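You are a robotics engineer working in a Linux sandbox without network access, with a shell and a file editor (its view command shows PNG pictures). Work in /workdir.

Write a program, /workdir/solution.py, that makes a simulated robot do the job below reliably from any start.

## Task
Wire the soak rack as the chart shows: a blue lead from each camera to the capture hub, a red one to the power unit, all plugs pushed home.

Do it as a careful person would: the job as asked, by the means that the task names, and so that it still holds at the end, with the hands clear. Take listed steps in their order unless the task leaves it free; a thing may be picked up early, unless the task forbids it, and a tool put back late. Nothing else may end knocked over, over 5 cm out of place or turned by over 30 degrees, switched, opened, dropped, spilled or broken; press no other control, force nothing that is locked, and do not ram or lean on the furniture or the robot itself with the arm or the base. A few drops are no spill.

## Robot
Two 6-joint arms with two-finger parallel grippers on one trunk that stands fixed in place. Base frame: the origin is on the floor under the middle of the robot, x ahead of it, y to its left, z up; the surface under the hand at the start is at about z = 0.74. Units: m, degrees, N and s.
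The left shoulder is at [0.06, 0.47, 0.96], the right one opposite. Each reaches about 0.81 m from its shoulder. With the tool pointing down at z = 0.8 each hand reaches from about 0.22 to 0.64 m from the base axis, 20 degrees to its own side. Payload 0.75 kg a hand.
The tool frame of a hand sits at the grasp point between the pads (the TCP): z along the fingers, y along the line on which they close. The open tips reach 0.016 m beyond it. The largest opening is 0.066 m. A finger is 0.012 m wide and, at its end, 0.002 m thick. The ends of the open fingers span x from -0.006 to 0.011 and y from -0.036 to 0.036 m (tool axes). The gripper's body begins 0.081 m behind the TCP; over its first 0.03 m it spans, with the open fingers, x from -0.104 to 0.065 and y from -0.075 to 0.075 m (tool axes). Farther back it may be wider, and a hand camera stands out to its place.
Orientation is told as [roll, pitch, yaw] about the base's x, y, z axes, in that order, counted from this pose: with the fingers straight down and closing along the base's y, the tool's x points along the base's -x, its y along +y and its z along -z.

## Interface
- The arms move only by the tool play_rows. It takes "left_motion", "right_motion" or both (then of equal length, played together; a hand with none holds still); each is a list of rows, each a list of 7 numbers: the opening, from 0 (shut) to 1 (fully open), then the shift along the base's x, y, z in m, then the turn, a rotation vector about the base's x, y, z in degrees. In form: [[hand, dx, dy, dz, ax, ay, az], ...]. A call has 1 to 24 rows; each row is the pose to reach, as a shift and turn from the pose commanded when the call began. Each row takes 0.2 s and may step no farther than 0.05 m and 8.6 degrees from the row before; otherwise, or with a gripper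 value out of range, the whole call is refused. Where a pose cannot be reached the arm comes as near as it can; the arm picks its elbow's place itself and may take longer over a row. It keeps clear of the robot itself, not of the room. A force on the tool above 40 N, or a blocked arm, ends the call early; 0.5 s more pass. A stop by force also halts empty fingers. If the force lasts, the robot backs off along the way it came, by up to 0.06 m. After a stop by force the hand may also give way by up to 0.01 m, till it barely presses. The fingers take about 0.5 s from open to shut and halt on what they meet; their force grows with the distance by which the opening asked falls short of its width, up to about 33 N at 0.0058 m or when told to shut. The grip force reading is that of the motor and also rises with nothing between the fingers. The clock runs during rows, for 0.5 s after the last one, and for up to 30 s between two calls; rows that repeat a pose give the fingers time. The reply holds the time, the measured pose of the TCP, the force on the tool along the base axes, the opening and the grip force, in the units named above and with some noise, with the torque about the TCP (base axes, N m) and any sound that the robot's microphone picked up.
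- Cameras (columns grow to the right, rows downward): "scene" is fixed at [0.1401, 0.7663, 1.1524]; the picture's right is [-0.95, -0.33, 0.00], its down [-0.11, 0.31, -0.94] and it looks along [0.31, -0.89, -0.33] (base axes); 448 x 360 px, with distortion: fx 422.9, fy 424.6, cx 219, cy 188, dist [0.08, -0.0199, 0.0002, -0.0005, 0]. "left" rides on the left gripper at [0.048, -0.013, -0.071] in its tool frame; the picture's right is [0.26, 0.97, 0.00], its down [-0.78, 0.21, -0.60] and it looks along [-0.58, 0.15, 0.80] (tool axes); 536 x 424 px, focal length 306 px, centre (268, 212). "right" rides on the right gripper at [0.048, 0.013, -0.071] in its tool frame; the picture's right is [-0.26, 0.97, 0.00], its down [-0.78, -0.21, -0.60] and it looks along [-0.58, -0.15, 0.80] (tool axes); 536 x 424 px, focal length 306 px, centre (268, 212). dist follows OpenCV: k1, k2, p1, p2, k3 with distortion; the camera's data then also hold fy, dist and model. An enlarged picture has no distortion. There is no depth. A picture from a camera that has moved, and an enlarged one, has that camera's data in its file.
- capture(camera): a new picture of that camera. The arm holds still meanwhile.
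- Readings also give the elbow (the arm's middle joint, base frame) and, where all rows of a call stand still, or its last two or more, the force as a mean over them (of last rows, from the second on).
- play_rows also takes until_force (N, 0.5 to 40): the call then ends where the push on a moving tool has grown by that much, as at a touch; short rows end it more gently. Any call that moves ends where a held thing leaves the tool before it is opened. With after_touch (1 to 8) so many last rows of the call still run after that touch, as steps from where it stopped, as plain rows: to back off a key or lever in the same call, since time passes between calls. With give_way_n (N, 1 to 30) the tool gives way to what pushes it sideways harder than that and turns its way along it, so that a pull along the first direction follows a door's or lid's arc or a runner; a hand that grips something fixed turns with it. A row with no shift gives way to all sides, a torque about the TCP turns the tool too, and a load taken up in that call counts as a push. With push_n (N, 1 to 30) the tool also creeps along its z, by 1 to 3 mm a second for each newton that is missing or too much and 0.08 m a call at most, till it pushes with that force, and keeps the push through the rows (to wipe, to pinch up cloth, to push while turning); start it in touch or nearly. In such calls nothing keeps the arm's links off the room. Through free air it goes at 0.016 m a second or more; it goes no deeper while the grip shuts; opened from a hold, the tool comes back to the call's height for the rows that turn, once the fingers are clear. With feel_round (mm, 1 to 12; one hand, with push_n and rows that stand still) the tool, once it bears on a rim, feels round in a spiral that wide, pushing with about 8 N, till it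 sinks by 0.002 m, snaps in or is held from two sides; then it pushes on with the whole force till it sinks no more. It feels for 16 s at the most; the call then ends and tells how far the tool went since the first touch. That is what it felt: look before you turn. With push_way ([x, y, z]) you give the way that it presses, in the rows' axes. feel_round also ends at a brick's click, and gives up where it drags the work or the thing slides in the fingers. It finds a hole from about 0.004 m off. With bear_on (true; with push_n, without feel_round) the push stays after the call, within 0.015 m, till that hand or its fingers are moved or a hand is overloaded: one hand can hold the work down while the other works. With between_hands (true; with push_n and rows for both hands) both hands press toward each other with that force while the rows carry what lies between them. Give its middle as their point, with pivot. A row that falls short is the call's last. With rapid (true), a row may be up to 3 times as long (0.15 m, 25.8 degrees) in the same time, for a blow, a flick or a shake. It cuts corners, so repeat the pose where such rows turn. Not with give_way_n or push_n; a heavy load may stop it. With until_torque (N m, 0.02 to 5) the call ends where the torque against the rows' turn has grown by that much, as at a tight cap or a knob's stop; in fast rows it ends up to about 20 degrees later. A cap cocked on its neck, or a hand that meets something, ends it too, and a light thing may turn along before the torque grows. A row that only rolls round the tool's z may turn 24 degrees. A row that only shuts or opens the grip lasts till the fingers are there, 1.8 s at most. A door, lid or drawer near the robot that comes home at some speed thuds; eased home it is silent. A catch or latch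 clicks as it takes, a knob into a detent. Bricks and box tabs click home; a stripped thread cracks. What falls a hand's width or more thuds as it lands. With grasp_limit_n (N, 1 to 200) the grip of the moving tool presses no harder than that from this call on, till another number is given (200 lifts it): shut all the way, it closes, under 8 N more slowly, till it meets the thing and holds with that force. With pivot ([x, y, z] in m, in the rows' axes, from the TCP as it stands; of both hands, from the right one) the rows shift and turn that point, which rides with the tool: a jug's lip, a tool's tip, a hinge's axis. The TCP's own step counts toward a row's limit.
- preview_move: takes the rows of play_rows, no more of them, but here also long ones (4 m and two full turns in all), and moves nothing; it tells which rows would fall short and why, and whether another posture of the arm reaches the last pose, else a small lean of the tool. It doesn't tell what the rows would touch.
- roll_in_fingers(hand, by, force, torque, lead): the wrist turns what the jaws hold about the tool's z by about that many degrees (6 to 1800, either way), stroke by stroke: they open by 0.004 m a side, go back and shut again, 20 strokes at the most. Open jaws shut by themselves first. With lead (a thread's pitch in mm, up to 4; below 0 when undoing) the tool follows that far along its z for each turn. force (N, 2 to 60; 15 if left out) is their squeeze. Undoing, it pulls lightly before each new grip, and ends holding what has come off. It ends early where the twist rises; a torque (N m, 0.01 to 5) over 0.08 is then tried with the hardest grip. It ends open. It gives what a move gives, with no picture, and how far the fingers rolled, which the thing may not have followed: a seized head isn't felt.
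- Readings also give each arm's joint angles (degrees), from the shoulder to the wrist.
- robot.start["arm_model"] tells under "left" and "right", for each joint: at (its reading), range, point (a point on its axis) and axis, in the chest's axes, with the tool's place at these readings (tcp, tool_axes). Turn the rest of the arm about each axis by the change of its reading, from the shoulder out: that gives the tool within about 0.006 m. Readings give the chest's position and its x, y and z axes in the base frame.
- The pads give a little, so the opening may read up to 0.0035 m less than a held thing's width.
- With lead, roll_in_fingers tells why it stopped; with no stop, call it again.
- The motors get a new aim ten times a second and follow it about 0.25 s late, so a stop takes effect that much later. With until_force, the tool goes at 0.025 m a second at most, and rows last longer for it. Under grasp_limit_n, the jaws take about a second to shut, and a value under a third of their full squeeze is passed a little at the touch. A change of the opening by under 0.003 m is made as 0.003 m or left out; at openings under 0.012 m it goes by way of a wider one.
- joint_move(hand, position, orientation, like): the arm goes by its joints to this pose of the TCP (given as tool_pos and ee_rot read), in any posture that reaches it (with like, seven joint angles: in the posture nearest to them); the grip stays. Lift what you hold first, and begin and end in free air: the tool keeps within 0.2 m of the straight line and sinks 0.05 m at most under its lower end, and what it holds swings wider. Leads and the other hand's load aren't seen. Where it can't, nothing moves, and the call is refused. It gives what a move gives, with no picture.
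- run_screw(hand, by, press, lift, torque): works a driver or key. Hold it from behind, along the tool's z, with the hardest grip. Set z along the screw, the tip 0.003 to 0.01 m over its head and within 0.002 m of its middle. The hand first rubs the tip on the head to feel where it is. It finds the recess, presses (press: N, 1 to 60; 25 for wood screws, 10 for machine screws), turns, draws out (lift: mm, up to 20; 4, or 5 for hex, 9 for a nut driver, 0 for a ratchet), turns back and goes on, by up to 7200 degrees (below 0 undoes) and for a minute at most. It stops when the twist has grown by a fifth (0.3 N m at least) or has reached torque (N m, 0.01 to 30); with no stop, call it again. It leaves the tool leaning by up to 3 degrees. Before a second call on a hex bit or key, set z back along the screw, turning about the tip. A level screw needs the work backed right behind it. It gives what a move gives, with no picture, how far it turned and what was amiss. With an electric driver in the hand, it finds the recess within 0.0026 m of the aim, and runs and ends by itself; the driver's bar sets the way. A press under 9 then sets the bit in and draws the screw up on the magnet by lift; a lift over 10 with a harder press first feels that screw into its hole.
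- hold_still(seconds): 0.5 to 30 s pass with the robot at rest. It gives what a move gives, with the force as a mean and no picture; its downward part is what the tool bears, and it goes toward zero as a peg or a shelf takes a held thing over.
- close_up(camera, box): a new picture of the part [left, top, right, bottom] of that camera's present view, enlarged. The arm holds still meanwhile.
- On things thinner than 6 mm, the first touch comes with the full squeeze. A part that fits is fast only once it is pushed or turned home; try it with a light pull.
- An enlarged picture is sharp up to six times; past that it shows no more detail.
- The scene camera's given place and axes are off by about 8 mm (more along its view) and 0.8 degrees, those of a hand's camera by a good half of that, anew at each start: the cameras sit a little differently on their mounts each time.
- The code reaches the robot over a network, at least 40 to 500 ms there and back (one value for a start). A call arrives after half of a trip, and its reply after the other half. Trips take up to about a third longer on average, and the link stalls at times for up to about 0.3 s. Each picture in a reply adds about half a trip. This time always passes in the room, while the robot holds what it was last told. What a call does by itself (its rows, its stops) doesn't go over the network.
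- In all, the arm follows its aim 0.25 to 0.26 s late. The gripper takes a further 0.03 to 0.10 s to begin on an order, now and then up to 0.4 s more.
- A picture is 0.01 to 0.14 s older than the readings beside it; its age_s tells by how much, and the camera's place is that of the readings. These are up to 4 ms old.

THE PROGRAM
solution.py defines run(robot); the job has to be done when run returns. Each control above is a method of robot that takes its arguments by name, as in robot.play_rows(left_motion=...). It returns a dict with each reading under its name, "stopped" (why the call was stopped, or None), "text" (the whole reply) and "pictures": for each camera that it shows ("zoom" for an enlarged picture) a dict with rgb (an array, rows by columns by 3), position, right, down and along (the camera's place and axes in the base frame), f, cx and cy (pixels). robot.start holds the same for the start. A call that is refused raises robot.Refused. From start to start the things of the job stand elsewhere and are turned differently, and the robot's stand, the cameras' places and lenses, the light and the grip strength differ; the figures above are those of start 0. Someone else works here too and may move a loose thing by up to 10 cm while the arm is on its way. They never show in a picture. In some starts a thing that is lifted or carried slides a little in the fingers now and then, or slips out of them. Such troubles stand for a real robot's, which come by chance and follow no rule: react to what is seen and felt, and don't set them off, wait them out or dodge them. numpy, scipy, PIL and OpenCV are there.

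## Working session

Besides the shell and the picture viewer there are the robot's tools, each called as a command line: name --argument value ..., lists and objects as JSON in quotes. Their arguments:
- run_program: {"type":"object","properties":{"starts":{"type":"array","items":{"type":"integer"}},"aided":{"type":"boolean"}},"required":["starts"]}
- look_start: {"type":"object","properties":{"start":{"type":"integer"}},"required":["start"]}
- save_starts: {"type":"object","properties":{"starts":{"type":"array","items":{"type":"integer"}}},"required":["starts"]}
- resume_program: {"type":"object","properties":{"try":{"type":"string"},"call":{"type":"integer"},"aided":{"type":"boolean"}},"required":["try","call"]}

Start 0 reads:
time: 0.0
left_tool_pos: [0.3228, 0.1431, 0.9957]
left_ee_rot: [0.8, 0.5, -0.2]
left_ft_force: [-0.3, 0.6, -0.5]
left_torque: [0.02, 0.0, 0.02]
left_opening: 0.0661
left_grasp_force: 0.0
left_joint angles: [51.3, 13.1, 0.0, 85.2, -0.1, 82.7, 51.0]
left_elbow: [0.1388, 0.3722, 1.2391]
right_tool_pos: [0.3643, -0.2039, 1.0514]
right_ee_rot: [-0.6, 0.5, 0.2]
right_ft_force: [0.1, -0.1, -0.6]
right_torque: [0.05, 0.0, -0.06]
right_opening: 0.0661
right_grasp_force: 0.1
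right_joint angles: [41.2, 9.2, 0.0, 79.9, -0.1, 91.7, 41.0]
right_elbow: [0.14, -0.3999, 1.247]
chest position: [-0.0001, 0.0, 0.9599]
chest axes: [[1.0, 0.0004, 0.0], [-0.0004, 1.0, 0.0], [0.0, 0.0, 1.0]]
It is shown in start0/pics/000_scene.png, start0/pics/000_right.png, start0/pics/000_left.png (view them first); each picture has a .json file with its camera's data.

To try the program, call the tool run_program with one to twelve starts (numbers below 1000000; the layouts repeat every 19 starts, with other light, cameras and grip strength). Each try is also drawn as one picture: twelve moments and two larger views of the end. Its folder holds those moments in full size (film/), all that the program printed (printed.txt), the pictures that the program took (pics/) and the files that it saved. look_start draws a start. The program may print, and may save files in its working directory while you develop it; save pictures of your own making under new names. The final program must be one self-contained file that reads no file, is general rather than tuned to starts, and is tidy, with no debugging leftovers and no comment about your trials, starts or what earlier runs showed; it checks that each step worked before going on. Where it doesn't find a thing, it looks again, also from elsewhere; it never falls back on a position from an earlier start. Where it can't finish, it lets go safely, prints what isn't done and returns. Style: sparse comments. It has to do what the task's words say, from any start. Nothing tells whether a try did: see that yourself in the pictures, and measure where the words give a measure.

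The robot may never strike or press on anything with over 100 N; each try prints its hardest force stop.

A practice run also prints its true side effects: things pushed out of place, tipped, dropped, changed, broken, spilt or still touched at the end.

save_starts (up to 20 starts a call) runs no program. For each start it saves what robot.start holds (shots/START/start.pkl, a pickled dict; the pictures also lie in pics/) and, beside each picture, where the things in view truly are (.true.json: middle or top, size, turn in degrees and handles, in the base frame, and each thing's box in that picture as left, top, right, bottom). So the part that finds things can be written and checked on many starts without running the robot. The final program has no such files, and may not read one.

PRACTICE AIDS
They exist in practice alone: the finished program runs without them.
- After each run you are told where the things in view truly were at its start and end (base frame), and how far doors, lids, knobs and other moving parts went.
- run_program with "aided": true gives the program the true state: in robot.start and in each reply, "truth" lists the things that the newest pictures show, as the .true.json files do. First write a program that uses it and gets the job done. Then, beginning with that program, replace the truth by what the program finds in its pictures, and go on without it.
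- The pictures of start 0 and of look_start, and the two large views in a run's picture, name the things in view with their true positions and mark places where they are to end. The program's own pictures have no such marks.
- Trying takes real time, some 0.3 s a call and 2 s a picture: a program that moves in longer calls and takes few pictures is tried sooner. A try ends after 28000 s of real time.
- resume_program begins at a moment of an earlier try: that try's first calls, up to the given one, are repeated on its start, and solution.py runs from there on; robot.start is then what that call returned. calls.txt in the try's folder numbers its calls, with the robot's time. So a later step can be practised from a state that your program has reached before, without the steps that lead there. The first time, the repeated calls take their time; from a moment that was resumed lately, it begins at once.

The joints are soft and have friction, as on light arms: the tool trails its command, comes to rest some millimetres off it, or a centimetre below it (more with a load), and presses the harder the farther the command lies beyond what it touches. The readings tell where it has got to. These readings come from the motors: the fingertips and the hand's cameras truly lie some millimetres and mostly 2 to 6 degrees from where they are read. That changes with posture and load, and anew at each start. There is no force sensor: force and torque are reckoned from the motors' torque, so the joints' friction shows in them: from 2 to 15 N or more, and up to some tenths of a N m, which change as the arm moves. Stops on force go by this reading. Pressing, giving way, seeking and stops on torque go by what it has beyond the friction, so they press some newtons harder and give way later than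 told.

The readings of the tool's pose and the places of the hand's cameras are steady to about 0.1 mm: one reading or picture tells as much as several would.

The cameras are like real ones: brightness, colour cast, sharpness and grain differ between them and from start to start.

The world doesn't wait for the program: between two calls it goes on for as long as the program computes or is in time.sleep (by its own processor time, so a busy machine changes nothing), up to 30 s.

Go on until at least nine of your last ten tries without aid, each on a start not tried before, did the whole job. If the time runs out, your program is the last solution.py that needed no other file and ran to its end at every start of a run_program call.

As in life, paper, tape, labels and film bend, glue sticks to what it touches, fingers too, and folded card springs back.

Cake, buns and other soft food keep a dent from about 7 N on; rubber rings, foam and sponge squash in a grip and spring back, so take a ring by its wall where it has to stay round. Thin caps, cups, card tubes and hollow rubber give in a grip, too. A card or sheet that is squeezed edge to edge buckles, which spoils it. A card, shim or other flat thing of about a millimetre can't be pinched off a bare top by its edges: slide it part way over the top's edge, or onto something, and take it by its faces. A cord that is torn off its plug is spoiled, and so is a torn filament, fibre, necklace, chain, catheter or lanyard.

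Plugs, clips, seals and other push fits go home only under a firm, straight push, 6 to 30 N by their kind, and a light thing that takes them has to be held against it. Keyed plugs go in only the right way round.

```bash
cd /workdir; ls -laR . | head -60; cat start0/pics/*.json; nproc; free -g; python3 -V; pip list 2>/dev/null | head -60
```

```text
.:
total 16
drwxr-xr-x  4 agent agent 4096 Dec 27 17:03 .
drwxr-xr-x 22 root  root  4096 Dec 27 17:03 ..
drwxr-xr-x  2 agent agent 4096 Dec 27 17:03 pics
drwxr-xr-x  3 agent agent 4096 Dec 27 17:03 start0

./pics:
total 8
drwxr-xr-x 2 agent agent 4096 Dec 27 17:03 .
drwxr-xr-x 4 agent agent 4096 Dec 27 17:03 ..

./start0:
total 12
drwxr-xr-x 3 agent agent 4096 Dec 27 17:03 .
drwxr-xr-x 4 agent agent 4096 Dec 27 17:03 ..
drwxr-xr-x 2 agent agent 4096 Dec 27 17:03 pics

./start0/pics:
total 848
drwxr-xr-x 2 agent agent   4096 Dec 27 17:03 .
drwxr-xr-x 3 agent agent   4096 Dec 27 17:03 ..
-rw-r--r-- 1 agent agent    191 Jan  1  1970 000_left.json
-rw-r--r-- 1 agent agent 298527 Jan  1  1970 000_left.png
-rw-r--r-- 1 agent agent    199 Jan  1  1970 000_right.json
-rw-r--r-- 1 agent agent 292234 Jan  1  1970 000_right.png
-rw-r--r-- 1 agent agent    274 Jan  1  1970 000_scene.json
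-rw-r--r-- 1 agent agent 249946 Jan  1  1970 000_scene.png
{"position": [0.2758, 0.1305, 1.0665], "right": [-0.253, 0.9673, 0.0155], "down": [0.7817, 0.195, 0.5924], "along": [0.57, 0.162, -0.8055], "f": 306.5, "cx": 268.0, "cy": 212.0, "age_s": 0.1}{"position": [0.3164, -0.1916, 1.1232], "right": [0.2518, 0.9677, -0.0125], "down": [0.7821, -0.1959, 0.5916], "along": [0.57, -0.1587, -0.8061], "f": 306.5, "cx": 268.0, "cy": 212.0, "age_s": 0.093}{"position": [0.1401, 0.7663, 1.1524], "right": [-0.9455, -0.3256, 0.0], "down": [-0.1083, 0.3146, -0.943], "along": [0.307, -0.8916, -0.3328], "f": 422.9, "cx": 219.0, "cy": 188.0, "fy": 424.6, "dist": [0.08, -0.0199, 0.0002, -0.0005, 0], "model": "radial", "age_s": 0.091}2
               total        used        free      shared  buff/cache   available
Mem:               3           0           3           0           0           3
Swap:              0           0           0
Python 3.13.15
```

View /workdir/start0/pics/000_scene.png

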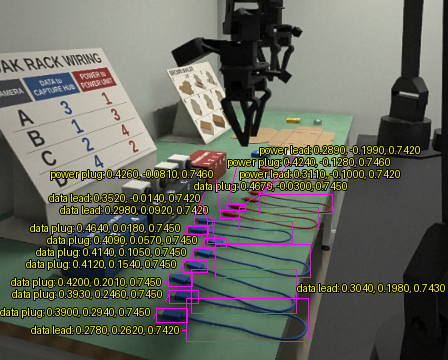

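View /workdir/start0/pics/000_left.png

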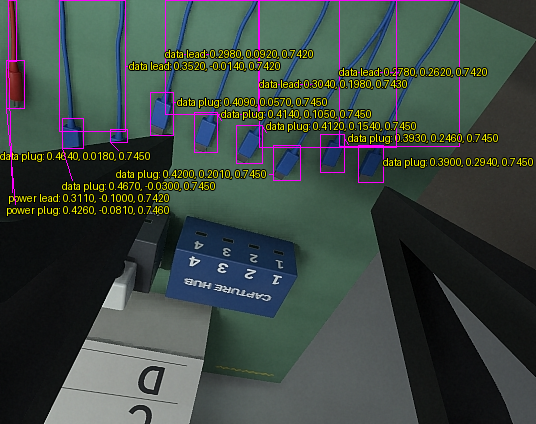

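View /workdir/start0/pics/000_right.png

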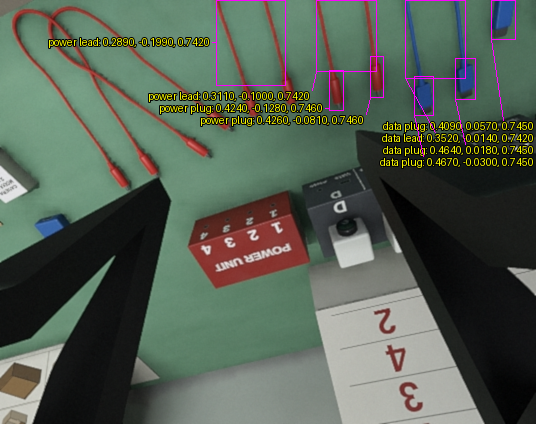

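save_starts --starts '[0,1,2,3,4,5,6,7,8,9,10,11,12,13,14,15,16,17,18]'

```text
shots/0: start.pkl, pics/000_scene.true.json, pics/000_right.true.json, pics/000_left.true.json
shots/1: start.pkl, pics/000_scene.true.json, pics/000_right.true.json, pics/000_left.true.json
shots/2: start.pkl, pics/000_scene.true.json, pics/000_right.true.json, pics/000_left.true.json
shots/3: start.pkl, pics/000_scene.true.json, pics/000_right.true.json, pics/000_left.true.json
shots/4: start.pkl, pics/000_scene.true.json, pics/000_right.true.json, pics/000_left.true.json
shots/5: start.pkl, pics/000_scene.true.json, pics/000_right.true.json, pics/000_left.true.json
shots/6: start.pkl, pics/000_scene.true.json, pics/000_right.true.json, pics/000_left.true.json
shots/7: start.pkl, pics/000_scene.true.json, pics/000_right.true.json, pics/000_left.true.json
shots/8: start.pkl, pics/000_scene.true.json, pics/000_right.true.json, pics/000_left.true.json
shots/9: start.pkl, pics/000_scene.true.json, pics/000_right.true.json, pics/000_left.true.json
shots/10: start.pkl, pics/000_scene.true.json, pics/000_right.true.json, pics/000_left.true.json
shots/11: start.pkl, pics/000_scene.true.json, pics/000_right.true.json, pics/000_left.true.json
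shots/12: start.pkl, pics/000_scene.true.json, pics/000_right.true.json, pics/000_left.true.json
shots/13: start.pkl, pics/000_scene.true.json, pics/000_right.true.json, pics/000_left.true.json
shots/14: start.pkl, pics/000_scene.true.json, pics/000_right.true.json, pics/000_left.true.json
shots/15: start.pkl, pics/000_scene.true.json, pics/000_right.true.json, pics/000_left.true.json
shots/16: start.pkl, pics/000_scene.true.json, pics/000_right.true.json, pics/000_left.true.json
shots/17: start.pkl, pics/000_scene.true.json, pics/000_right.true.json, pics/000_left.true.json
shots/18: start.pkl, pics/000_scene.true.json, pics/000_right.true.json, pics/000_left.true.json
```

look_start --start 1

```text
time: 0.0
left_tool_pos: [0.3246, 0.1372, 1.0232]
left_ee_rot: [0.7, 0.7, -0.1]
left_ft_force: [-0.1, 0.9, 0.6]
left_torque: [-0.01, -0.04, -0.01]
left_opening: 0.0661
left_grasp_force: 0.1
left_joint angles: [51.4, 13.7, 0.0, 79.0, 0.2, 88.2, 51.2]
left_elbow: [0.1398, 0.3689, 1.237]
right_tool_pos: [0.2714, -0.0972, 1.0593]
right_ee_rot: [-0.8, 0.5, 0.2]
right_ft_force: [-0.3, -0.3, 0.8]
right_torque: [0.06, -0.02, 0.03]
right_opening: 0.0661
right_grasp_force: 0.0
right_joint angles: [60.4, 14.5, 0.0, 70.9, 0.1, 95.5, 60.2]
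right_elbow: [0.1261, -0.354, 1.2348]
chest position: [-0.0001, 0.0, 0.9601]
chest axes: [[1.0, 0.0004, 0.0], [-0.0004, 1.0, 0.0], [0.0, 0.0, 1.0]]
pictures: runs/002_start1/pics/000_scene.png, runs/002_start1/pics/000_right.png, runs/002_start1/pics/000_left.png
```

```bash
cd /workdir; ls -R shots/0; cat shots/0/pics/*.true.json; python3 -c "
import pickle
s=pickle.load(open('shots/0/start.pkl','rb'))
for k,v in s.items():
    if k=='pictures':
        for c,p in v.items(): print(c,{a:(b if a!='rgb' else b.shape) for a,b in p.items()})
    else: print(k,':',v)
"; python3 -c "
import numpy,scipy,cv2,PIL;print(numpy.__version__,scipy.__version__,cv2.__version__,PIL.__version__)"; python3 -c "import matplotlib" ; python3 -c "import sklearn"; python3 -c "import torch"; which gcc; fc-list | head
```

```text
shots/0:
pics
start.pkl

shots/0/pics:
000_left.json
000_left.png
000_left.true.json
000_right.json
000_right.png
000_right.true.json
000_scene.json
000_scene.png
000_scene.true.json
{"time_s": 0.0, "things": [{"name": "data lead", "centre": [0.278, 0.262, 0.742], "corners": [[0.205, 0.275, 0.741], [0.205, 0.239, 0.741], [0.372, 0.245, 0.745], [0.369, 0.292, 0.745]], "top_z": 0.745, "box": [339, 0, 459, 146]}, {"name": "data plug", "centre": [0.39, 0.294, 0.745], "size": [0.016, 0.01, 0.046], "yaw": -85.0, "tilt": 90, "foot_top_z": [0.74, 0.75], "box": [358, 145, 383, 182]}, {"name": "data plug", "centre": [0.393, 0.246, 0.745], "size": [0.016, 0.01, 0.046], "yaw": -86.0, "tilt": 90, "foot_top_z": [0.74, 0.75], "box": [320, 134, 344, 172]}, {"name": "data lead", "centre": [0.304, 0.198, 0.743], "corners": [[0.227, 0.193, 0.743], [0.391, 0.158, 0.745], [0.399, 0.205, 0.745], [0.236, 0.229, 0.745]], "top_z": 0.745, "box": [259, 0, 396, 147]}, {"name": "data plug", "centre":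 [0.42, 0.201, 0.745], "size": [0.016, 0.01, 0.046], "yaw": -100.0, "tilt": 90, "foot_top_z": [0.74, 0.75], "box": [273, 145, 300, 180]}, {"name": "data plug", "centre": [0.412, 0.154, 0.745], "size": [0.016, 0.01, 0.046], "yaw": -101.0, "tilt": 90, "foot_top_z": [0.74, 0.75], "box": [236, 125, 262, 163]}, {"name": "data lead", "centre": [0.298, 0.092, 0.742], "corners": [[0.222, 0.08, 0.742], [0.388, 0.059, 0.745], [0.393, 0.107, 0.745], [0.228, 0.116, 0.742]], "top_z": 0.745, "box": [165, 0, 258, 114]}, {"name": "data plug", "centre": [0.414, 0.105, 0.745], "size": [0.016, 0.01, 0.046], "yaw": -96.0, "tilt": 90, "foot_top_z": [0.74, 0.75], "box": [194, 112, 217, 152]}, {"name": "data plug", "centre": [0.409, 0.057, 0.745], "size": [0.016, 0.01, 0.046], "yaw": -96.0, "tilt": 90, "foot_top_z": [0.74, 0.75], "box": [150, 92, 173, 135]}, {"name": "data lead", "centre": [0.352, -0.014, 0.742], "corners": [[0.279, -0.001, 0.742], [0.278, -0.038, 0.742], [0.446, -0.031, 0.745], [0.443, 0.017, 0.745]], "top_z": 0.745, "box": [59, 0, 125, 131]}, {"name": "data plug", "centre": [0.464, 0.018, 0.745], "size": [0.016, 0.01, 0.046], "yaw": -86.0, "tilt": 90, "foot_top_z": [0.74, 0.75], "box": [110, 129, 127, 142]}, {"name": "data plug", "centre": [0.467, -0.03, 0.745], "size": [0.016, 0.01, 0.046], "yaw": -86.0, "tilt": 90, "foot_top_z": [0.74, 0.75], "box": [62, 118, 83, 148]}, {"name": "power lead", "centre": [0.311, -0.1, 0.742], "corners": [[0.235, -0.117, 0.742], [0.403, -0.128, 0.746], [0.404, -0.08, 0.746], [0.239, -0.08, 0.742]], "top_z": 0.746, "box": [8, 0, 16, 61]}, {"name": "power plug", "centre": [0.426, -0.081, 0.746], "size": [0.012, 0.012, 0.046], "yaw": -92.0, "tilt": 90, "foot_top_z": [0.74, 0.752], "box": [6, 60, 24, 108]}, {"name": "power plug", "centre": [0.424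, -0.128, 0.746], "size": [0.012, 0.012, 0.046], "yaw": -92.0, "tilt": 90, "foot_top_z": [0.74, 0.752]}, {"name": "power lead", "centre": [0.289, -0.199, 0.742], "corners": [[0.213, -0.214, 0.742], [0.381, -0.228, 0.746], [0.383, -0.18, 0.746], [0.218, -0.178, 0.742]], "top_z": 0.746}]}{"time_s": 0.0, "things": [{"name": "data lead", "centre": [0.278, 0.262, 0.742], "corners": [[0.205, 0.275, 0.741], [0.205, 0.239, 0.741], [0.372, 0.245, 0.745], [0.369, 0.292, 0.745]], "top_z": 0.745}, {"name": "data plug", "centre": [0.39, 0.294, 0.745], "size": [0.016, 0.01, 0.046], "yaw": -85.0, "tilt": 90, "foot_top_z": [0.74, 0.75]}, {"name": "data plug", "centre": [0.393, 0.246, 0.745], "size": [0.016, 0.01, 0.046], "yaw": -86.0, "tilt": 90, "foot_top_z": [0.74, 0.75]}, {"name": "data lead", "centre": [0.304, 0.198, 0.743], "corners": [[0.227, 0.193, 0.743], [0.391, 0.158, 0.745], [0.399, 0.205, 0.745], [0.236, 0.229, 0.745]], "top_z": 0.745}, {"name": "data plug", "centre": [0.42, 0.201, 0.745], "size": [0.016, 0.01, 0.046], "yaw": -100.0, "tilt": 90, "foot_top_z": [0.74, 0.75]}, {"name": "data plug", "centre": [0.412, 0.154, 0.745], "size": [0.016, 0.01, 0.046], "yaw": -101.0, "tilt": 90, "foot_top_z": [0.74, 0.75]}, {"name": "data lead", "centre": [0.298, 0.092, 0.742], "corners": [[0.222, 0.08, 0.742], [0.388, 0.059, 0.745], [0.393, 0.107, 0.745], [0.228, 0.116, 0.742]], "top_z": 0.745}, {"name": "data plug", "centre": [0.414, 0.105, 0.745], "size": [0.016, 0.01, 0.046], "yaw": -96.0, "tilt": 90, "foot_top_z": [0.74, 0.75]}, {"name": "data plug", "centre": [0.409, 0.057, 0.745], "size": [0.016, 0.01, 0.046], "yaw": -96.0, "tilt": 90, "foot_top_z": [0.74, 0.75], "box": [491, 0, 515, 39]}, {"name": "data lead", "centre": [0.352, -0.014, 0.742], "corners": [[0.279, -0.001, 0.742],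 [0.278, -0.038, 0.742], [0.446, -0.031, 0.745], [0.443, 0.017, 0.745]], "top_z": 0.745, "box": [405, 0, 465, 78]}, {"name": "data plug", "centre": [0.464, 0.018, 0.745], "size": [0.016, 0.01, 0.046], "yaw": -86.0, "tilt": 90, "foot_top_z": [0.74, 0.75], "box": [455, 58, 475, 99]}, {"name": "data plug", "centre": [0.467, -0.03, 0.745], "size": [0.016, 0.01, 0.046], "yaw": -86.0, "tilt": 90, "foot_top_z": [0.74, 0.75], "box": [414, 76, 433, 115]}, {"name": "power lead", "centre": [0.311, -0.1, 0.742], "corners": [[0.235, -0.117, 0.742], [0.403, -0.128, 0.746], [0.404, -0.08, 0.746], [0.239, -0.08, 0.742]], "top_z": 0.746, "box": [316, 0, 376, 71]}, {"name": "power plug", "centre": [0.426, -0.081, 0.746], "size": [0.012, 0.012, 0.046], "yaw": -92.0, "tilt": 90, "foot_top_z": [0.74, 0.752], "box": [370, 56, 383, 97]}, {"name": "power plug", "centre": [0.424, -0.128, 0.746], "size": [0.012, 0.012, 0.046], "yaw": -92.0, "tilt": 90, "foot_top_z": [0.74, 0.752], "box": [329, 70, 343, 110]}, {"name": "power lead", "centre": [0.289, -0.199, 0.742], "corners": [[0.213, -0.214, 0.742], [0.381, -0.228, 0.746], [0.383, -0.18, 0.746], [0.218, -0.178, 0.742]], "top_z": 0.746, "box": [216, 0, 285, 85]}]}{"time_s": 0.0, "things": [{"name": "data lead", "centre": [0.278, 0.262, 0.742], "corners": [[0.205, 0.275, 0.741], [0.205, 0.239, 0.741], [0.372, 0.245, 0.745], [0.369, 0.292, 0.745]], "top_z": 0.745, "box": [186, 298, 308, 341]}, {"name": "data plug", "centre": [0.39, 0.294, 0.745], "size": [0.016, 0.01, 0.046], "yaw": -85.0, "tilt": 90, "foot_top_z": [0.74, 0.75], "box": [156, 308, 187, 322]}, {"name": "data plug", "centre": [0.393, 0.246, 0.745], "size": [0.016, 0.01, 0.046], "yaw": -86.0, "tilt": 90, "foot_top_z": [0.74, 0.75], "box": [169, 290, 198, 303]}, {"name": "data lead", "centre":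 [0.304, 0.198, 0.743], "corners": [[0.227, 0.193, 0.743], [0.391, 0.158, 0.745], [0.399, 0.205, 0.745], [0.236, 0.229, 0.745]], "top_z": 0.745, "box": [191, 269, 296, 313]}, {"name": "data plug", "centre": [0.42, 0.201, 0.745], "size": [0.016, 0.01, 0.046], "yaw": -100.0, "tilt": 90, "foot_top_z": [0.74, 0.75], "box": [168, 273, 192, 286]}, {"name": "data plug", "centre": [0.412, 0.154, 0.745], "size": [0.016, 0.01, 0.046], "yaw": -101.0, "tilt": 90, "foot_top_z": [0.74, 0.75], "box": [183, 260, 207, 272]}, {"name": "data lead", "centre": [0.298, 0.092, 0.742], "corners": [[0.222, 0.08, 0.742], [0.388, 0.059, 0.745], [0.393, 0.107, 0.745], [0.228, 0.116, 0.742]], "top_z": 0.745, "box": [215, 244, 310, 277]}, {"name": "data plug", "centre": [0.414, 0.105, 0.745], "size": [0.016, 0.01, 0.046], "yaw": -96.0, "tilt": 90, "foot_top_z": [0.74, 0.75], "box": [193, 248, 215, 259]}, {"name": "data plug", "centre": [0.409, 0.057, 0.745], "size": [0.016, 0.01, 0.046], "yaw": -96.0, "tilt": 90, "foot_top_z": [0.74, 0.75], "box": [204, 238, 226, 247]}, {"name": "data lead", "centre": [0.352, -0.014, 0.742], "corners": [[0.279, -0.001, 0.742], [0.278, -0.038, 0.742], [0.446, -0.031, 0.745], [0.443, 0.017, 0.745]], "top_z": 0.745, "box": [207, 221, 292, 243]}, {"name": "data plug", "centre": [0.464, 0.018, 0.745], "size": [0.016, 0.01, 0.046], "yaw": -86.0, "tilt": 90, "foot_top_z": [0.74, 0.75], "box": [187, 226, 208, 234]}, {"name": "data plug", "centre": [0.467, -0.03, 0.745], "size": [0.016, 0.01, 0.046], "yaw": -86.0, "tilt": 90, "foot_top_z": [0.74, 0.75], "box": [194, 217, 214, 225]}, {"name": "power lead", "centre": [0.311, -0.1, 0.742], "corners": [[0.235, -0.117, 0.742], [0.403, -0.128, 0.746], [0.404, -0.08, 0.746], [0.239, -0.08, 0.742]], "top_z": 0.746, "box": [239, 207,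 318, 229]}, {"name": "power plug", "centre": [0.426, -0.081, 0.746], "size": [0.012, 0.012, 0.046], "yaw": -92.0, "tilt": 90, "foot_top_z": [0.74, 0.752], "box": [220, 210, 239, 218]}, {"name": "power plug", "centre": [0.424, -0.128, 0.746], "size": [0.012, 0.012, 0.046], "yaw": -92.0, "tilt": 90, "foot_top_z": [0.74, 0.752], "box": [227, 204, 245, 210]}, {"name": "power lead", "centre": [0.289, -0.199, 0.742], "corners": [[0.213, -0.214, 0.742], [0.381, -0.228, 0.746], [0.383, -0.18, 0.746], [0.218, -0.178, 0.742]], "top_z": 0.746, "box": [259, 194, 332, 213]}]}stopped : None
text : time: 0.0
left_tool_pos: [0.3228, 0.1431, 0.9957]
left_ee_rot: [0.8, 0.5, -0.2]
left_ft_force: [-0.3, 0.6, -0.5]
left_torque: [0.02, 0.0, 0.02]
left_opening: 0.0661
left_grasp_force: 0.0
left_joint angles: [51.3, 13.1, 0.0, 85.2, -0.1, 82.7, 51.0]
left_elbow: [0.1388, 0.3722, 1.2391]
right_tool_pos: [0.3643, -0.2039, 1.0514]
right_ee_rot: [-0.6, 0.5, 0.2]
right_ft_force: [0.1, -0.1, -0.6]
right_torque: [0.05, 0.0, -0.06]
right_opening: 0.0661
right_grasp_force: 0.1
right_joint angles: [41.2, 9.2, 0.0, 79.9, -0.1, 91.7, 41.0]
right_elbow: [0.14, -0.3999, 1.247]
chest position: [-0.0001, 0.0, 0.9599]
chest axes: [[1.0, 0.0004, 0.0], [-0.0004, 1.0, 0.0], [0.0, 0.0, 1.0]]
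time : 0.0
left_tool_pos : [0.3228, 0.1431, 0.9957]
left_ee_rot : [0.8, 0.5, -0.2]
left_ft_force : [-0.3, 0.6, -0.5]
left_torque : [0.02, 0.0, 0.02]
left_opening : 0.0661
left_grasp_force : 0.0
left_joint angles : [51.3, 13.1, 0.0, 85.2, -0.1, 82.7, 51.0]
left_elbow : [0.1388, 0.3722, 1.2391]
right_tool_pos : [0.3643, -0.2039, 1.0514]
right_ee_rot : [-0.6, 0.5, 0.2]
right_ft_force : [0.1, -0.1, -0.6]
right_torque : [0.05, 0.0, -0.06]
right_opening : 0.0661
right_grasp_force : 0.1
right_joint angles : [41.2, 9.2, 0.0, 79.9, -0.1, 91.7, 41.0]
right_elbow : [0.14, -0.3999, 1.247]
chest position : [-0.0001, 0.0, 0.9599]
chest axes : [[1.0, 0.0004, 0.0], [-0.0004, 1.0, 0.0], [0.0, 0.0, 1.0]]
scene {'position': array([0.1401, 0.7663, 1.1524]), 'right': array([-0.9455, -0.3256,  0.    ]), 'down': array([-0.1083,  0.3146, -0.943 ]), 'along': array([ 0.307 , -0.8916, -0.3328]), 'f': 422.9, 'cx': 219.0, 'cy': 188.0, 'fy': 424.6, 'dist': array([ 0.08  , -0.0199,  0.0002, -0.0005,  0.    ]), 'model': 'radial', 'age_s': 0.091, 'rgb': (360, 448, 3)}
right {'position': array([ 0.3164, -0.1916,  1.1232]), 'right': array([ 0.2518,  0.9677, -0.0125]), 'down': array([ 0.7821, -0.1959,  0.5916]), 'along': array([ 0.57  , -0.1587, -0.8061]), 'f': 306.5, 'cx': 268.0, 'cy': 212.0, 'age_s': 0.093, 'rgb': (424, 536, 3)}
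left {'position': array([0.2758, 0.1305, 1.0665]), 'right': array([-0.253 ,  0.9673,  0.0155]), 'down': array([0.7817, 0.195 , 0.5924]), 'along': array([ 0.57  ,  0.162 , -0.8055]), 'f': 306.5, 'cx': 268.0, 'cy': 212.0, 'age_s': 0.1, 'rgb': (424, 536, 3)}
arm_model : {'left': {'at': [51.28, 13.08, 0.0, 85.22, -0.1, 82.65, 51.04], 'range': [[-175.0, 175.0], [-104.0, 70.0], [0.0, 0.0], [2.0, 178.0], [-175.0, 175.0], [-105.0, 126.0], [-175.0, 175.0]], 'point': [[0.06, 0.47, -0.048], [0.06, 0.47, 0.0], [0.06, 0.47, 0.0], [0.1388, 0.3718, 0.2787], [0.2625, 0.2174, 0.2499], [0.3244, 0.1401, 0.2354], [0.3235, 0.1416, 0.1307]], 'axis': [[0.0, 0.0, -1.0], [0.7802, 0.6255, 0.0], [0.0, 0.0, 0.0], [0.7802, 0.6255, 0.0], [-0.6189, 0.7721, 0.1443], [0.7804, 0.6253, 0.0018], [0.009, -0.014, 0.9999]], 'slides': [False, False, False, False, False, False, False], 'tcp': [0.3227, 0.1429, 0.0357], 'tool_axes': [[-1.0, 0.0037, 0.0083], [0.0038, 0.9999, 0.014], [-0.0082, 0.014, -0.9999]]}, 'right': {'at': [41.23, 9.21, 0.0, 79.92, -0.08, 91.66, 40.97], 'range': [[-175.0, 175.0], [-104.0, 70.0], [0.0, 0.0], [2.0, 178.0], [-175.0, 175.0], [-105.0, 126.0], [-175.0, 175.0]], 'point': [[0.06, -0.47, -0.0481], [0.06, -0.47, 0.0], [0.06, -0.47, 0.0], [0.1403, -0.3996, 0.2866], [0.2907, -0.2678, 0.2896], [0.3659, -0.2019, 0.2912], [0.3649, -0.203, 0.1864]], 'axis': [[0.0, 0.0, 1.0], [-0.659, 0.7521, 0.0], [0.0, 0.0, 0.0], [-0.659, 0.7521, 0.0], [0.752, 0.6589, 0.0152], [-0.659, 0.7521, -0.0015], [-0.0094, -0.0102, -0.9999]], 'slides': [False, False, False, False, False, False, False], 'tcp': [0.3641, -0.204, 0.0914], 'tool_axes': [[-1.0, -0.0036, 0.0087], [-0.0037, 0.9999, -0.0102], [-0.0086, -0.0102, -0.9999]]}}
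2.3.5 1.16.1 4.12.0 12.3.0Traceback (most recent call last):
  File "<string>", line 1, in <module>
    import matplotlib
ModuleNotFoundError: No module named 'matplotlib'
Traceback (most recent call last):
  File "<string>", line 1, in <module>
    import sklearn
ModuleNotFoundError: No module named 'sklearn'
Traceback (most recent call last):
  File "<string>", line 1, in <module>
    import torch
ModuleNotFoundError: No module named 'torch'
which: no gcc in (/usr/local/sbin:/usr/local/bin:/usr/sbin:/usr/bin:/sbin:/bin)
bash: fc-list: command not found
```

```bash
cd /workdir; mkdir -p v; cat > mont.py <<'E'
import sys,cv2,numpy as np,pickle
def load(s): return pickle.load(open(f'shots/{s}/start.pkl','rb'))
for k in range(0,19,4):
    rows=[]
    for s in range(k,min(k+4,19)):
        st=load(s); P=st['pictures']
        ims=[]
        for c in ['scene','right','left']:
            im=P[c]['rgb'][...,::-1]
            if c!='scene': im=im[::-1,::-1]
            im=cv2.resize(np.ascontiguousarray(im),(536,424))
            ims.append(im)
        ims=[ims[0],ims[2],ims[1]]
        r=np.hstack(ims).copy(); cv2.putText(r,str(s),(5,25),0,0.9,(0,255,255),2); rows.append(r)
    cv2.imwrite(f'v/m{k}.png',np.vstack(rows))
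for s in range(19):
    st=load(s); print(s,[(c,p['rgb'].shape,p['f'],np.round(p['position'],2)) for c,p in st['pictures'].items()],st['chest position'],st['arm_model']['left']['point'][1])
E
python3 mont.py
```

```text
0 [('scene', (360, 448, 3), 422.9, array([0.14, 0.77, 1.15])), ('right', (424, 536, 3), 306.5, array([ 0.32, -0.19,  1.12])), ('left', (424, 536, 3), 306.5, array([0.28, 0.13, 1.07]))] [-0.0001, 0.0, 0.9599] [0.06, 0.47, 0.0]
1 [('scene', (360, 448, 3), 395.2, array([0.32, 0.87, 1.09])), ('right', (424, 536, 3), 306.5, array([ 0.22, -0.08,  1.13])), ('left', (424, 536, 3), 306.5, array([0.28, 0.12, 1.09]))] [-0.0001, 0.0, 0.9601] [0.06, 0.47, 0.0]
2 [('scene', (360, 448, 3), 433.2, array([0.09, 0.89, 1.16])), ('right', (424, 536, 3), 306.5, array([ 0.3 , -0.06,  1.07])), ('left', (424, 536, 3), 306.5, array([0.28, 0.25, 1.19]))] [0.0001, -0.0, 0.96] [0.06, 0.47, 0.0]
3 [('scene', (360, 448, 3), 413.9, array([0.04, 0.69, 1.27])), ('right', (424, 536, 3), 306.5, array([ 0.28, -0.1 ,  1.1 ])), ('left', (424, 536, 3), 306.5, array([0.22, 0.1 , 1.14]))] [-0.0002, -0.0001, 0.96] [0.06, 0.47, 0.0]
4 [('scene', (360, 448, 3), 439.1, array([0.22, 0.93, 1.08])), ('right', (424, 536, 3), 306.5, array([ 0.3 , -0.02,  1.07])), ('left', (424, 536, 3), 306.5, array([0.32, 0.25, 1.12]))] [-0.0001, 0.0, 0.96] [0.06, 0.47, 0.0]
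5 [('scene', (360, 448, 3), 392.8, array([0.13, 0.71, 1.12])), ('right', (424, 536, 3), 306.5, array([ 0.32, -0.19,  1.12])), ('left', (424, 536, 3), 306.5, array([0.23, 0.08, 1.14]))] [-0.0001, -0.0001, 0.9599] [0.06, 0.47, 0.0]
6 [('scene', (360, 448, 3), 447.7, array([0.11, 0.78, 1.07])), ('right', (424, 536, 3), 306.5, array([ 0.27, -0.14,  1.11])), ('left', (424, 536, 3), 306.5, array([0.28, 0.11, 1.07]))] [-0.0, -0.0002, 0.96] [0.06, 0.47, 0.0]
7 [('scene', (360, 448, 3), 415.1, array([0.25, 0.85, 1.1 ])), ('right', (424, 536, 3), 306.5, array([ 0.28, -0.11,  1.09])), ('left', (424, 536, 3), 306.5, array([0.28, 0.12, 1.07]))] [-0.0, 0.0, 0.9598] [0.06, 0.47, 0.0]
8 [('scene', (360, 448, 3), 389.6, array([ 0.17, -0.57,  1.59])), ('right', (424, 536, 3), 306.5, array([ 0.22, -0.1 ,  1.14])), ('left', (424, 536, 3), 306.5, array([0.26, 0.17, 1.16]))] [-0.0002, -0.0, 0.9599] [0.06, 0.47, 0.0]
9 [('scene', (360, 448, 3), 404.9, array([0.06, 0.72, 1.28])), ('right', (424, 536, 3), 306.5, array([ 0.23, -0.08,  1.14])), ('left', (424, 536, 3), 306.5, array([0.21, 0.11, 1.16]))] [-0.0001, 0.0, 0.9601] [0.06, 0.47, 0.0]
10 [('scene', (360, 448, 3), 437.7, array([0.02, 0.83, 1.1 ])), ('right', (424, 536, 3), 306.5, array([ 0.3 , -0.06,  1.11])), ('left', (424, 536, 3), 306.5, array([0.26, 0.16, 1.14]))] [0.0, -0.0, 0.96] [0.06, 0.47, 0.0]
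11 [('scene', (360, 448, 3), 385.3, array([0.3 , 0.83, 1.25])), ('right', (424, 536, 3), 306.5, array([ 0.28, -0.12,  1.13])), ('left', (424, 536, 3), 306.5, array([0.32, 0.18, 1.1 ]))] [-0.0, 0.0001, 0.96] [0.06, 0.47, 0.0]
12 [('scene', (360, 448, 3), 439.3, array([0.08, 0.74, 1.25])), ('right', (424, 536, 3), 306.5, array([ 0.29, -0.08,  1.07])), ('left', (424, 536, 3), 306.5, array([0.32, 0.19, 1.12]))] [0.0, -0.0001, 0.9599] [0.06, 0.47, 0.0]
13 [('scene', (360, 448, 3), 488.5, array([0.08, 0.03, 2.13])), ('right', (424, 536, 3), 306.5, array([ 0.29, -0.09,  1.07])), ('left', (424, 536, 3), 306.5, array([0.21, 0.12, 1.17]))] [0.0, -0.0001, 0.96] [0.06, 0.47, 0.0]
14 [('scene', (360, 448, 3), 398.8, array([0.3 , 0.66, 1.37])), ('right', (424, 536, 3), 306.5, array([ 0.32, -0.18,  1.1 ])), ('left', (424, 536, 3), 306.5, array([0.23, 0.05, 1.13]))] [0.0001, -0.0001, 0.96] [0.06, 0.47, 0.0]
15 [('scene', (360, 448, 3), 487.6, array([0.07, 0.78, 1.08])), ('right', (424, 536, 3), 306.5, array([ 0.28, -0.12,  1.07])), ('left', (424, 536, 3), 306.5, array([0.33, 0.17, 1.07]))] [0.0002, 0.0001, 0.9601] [0.06, 0.47, 0.0]
16 [('scene', (360, 448, 3), 426.2, array([0.1 , 0.84, 1.08])), ('right', (424, 536, 3), 306.5, array([ 0.23, -0.08,  1.14])), ('left', (424, 536, 3), 306.5, array([0.28, 0.13, 1.09]))] [0.0001, -0.0001, 0.9598] [0.06, 0.47, 0.0]
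17 [('scene', (360, 448, 3), 390.5, array([0.29, 0.01, 1.82])), ('right', (424, 536, 3), 306.5, array([ 0.23, -0.08,  1.14])), ('left', (424, 536, 3), 306.5, array([0.22, 0.09, 1.14]))] [0.0, -0.0001, 0.96] [0.06, 0.47, 0.0]
18 [('scene', (360, 448, 3), 397.9, array([0.18, 0.77, 1.17])), ('right', (424, 536, 3), 306.5, array([ 0.28, -0.12,  1.1 ])), ('left', (424, 536, 3), 306.5, array([0.23, 0.07, 1.13]))] [-0.0, 0.0, 0.96] [0.06, 0.47, 0.0]
```

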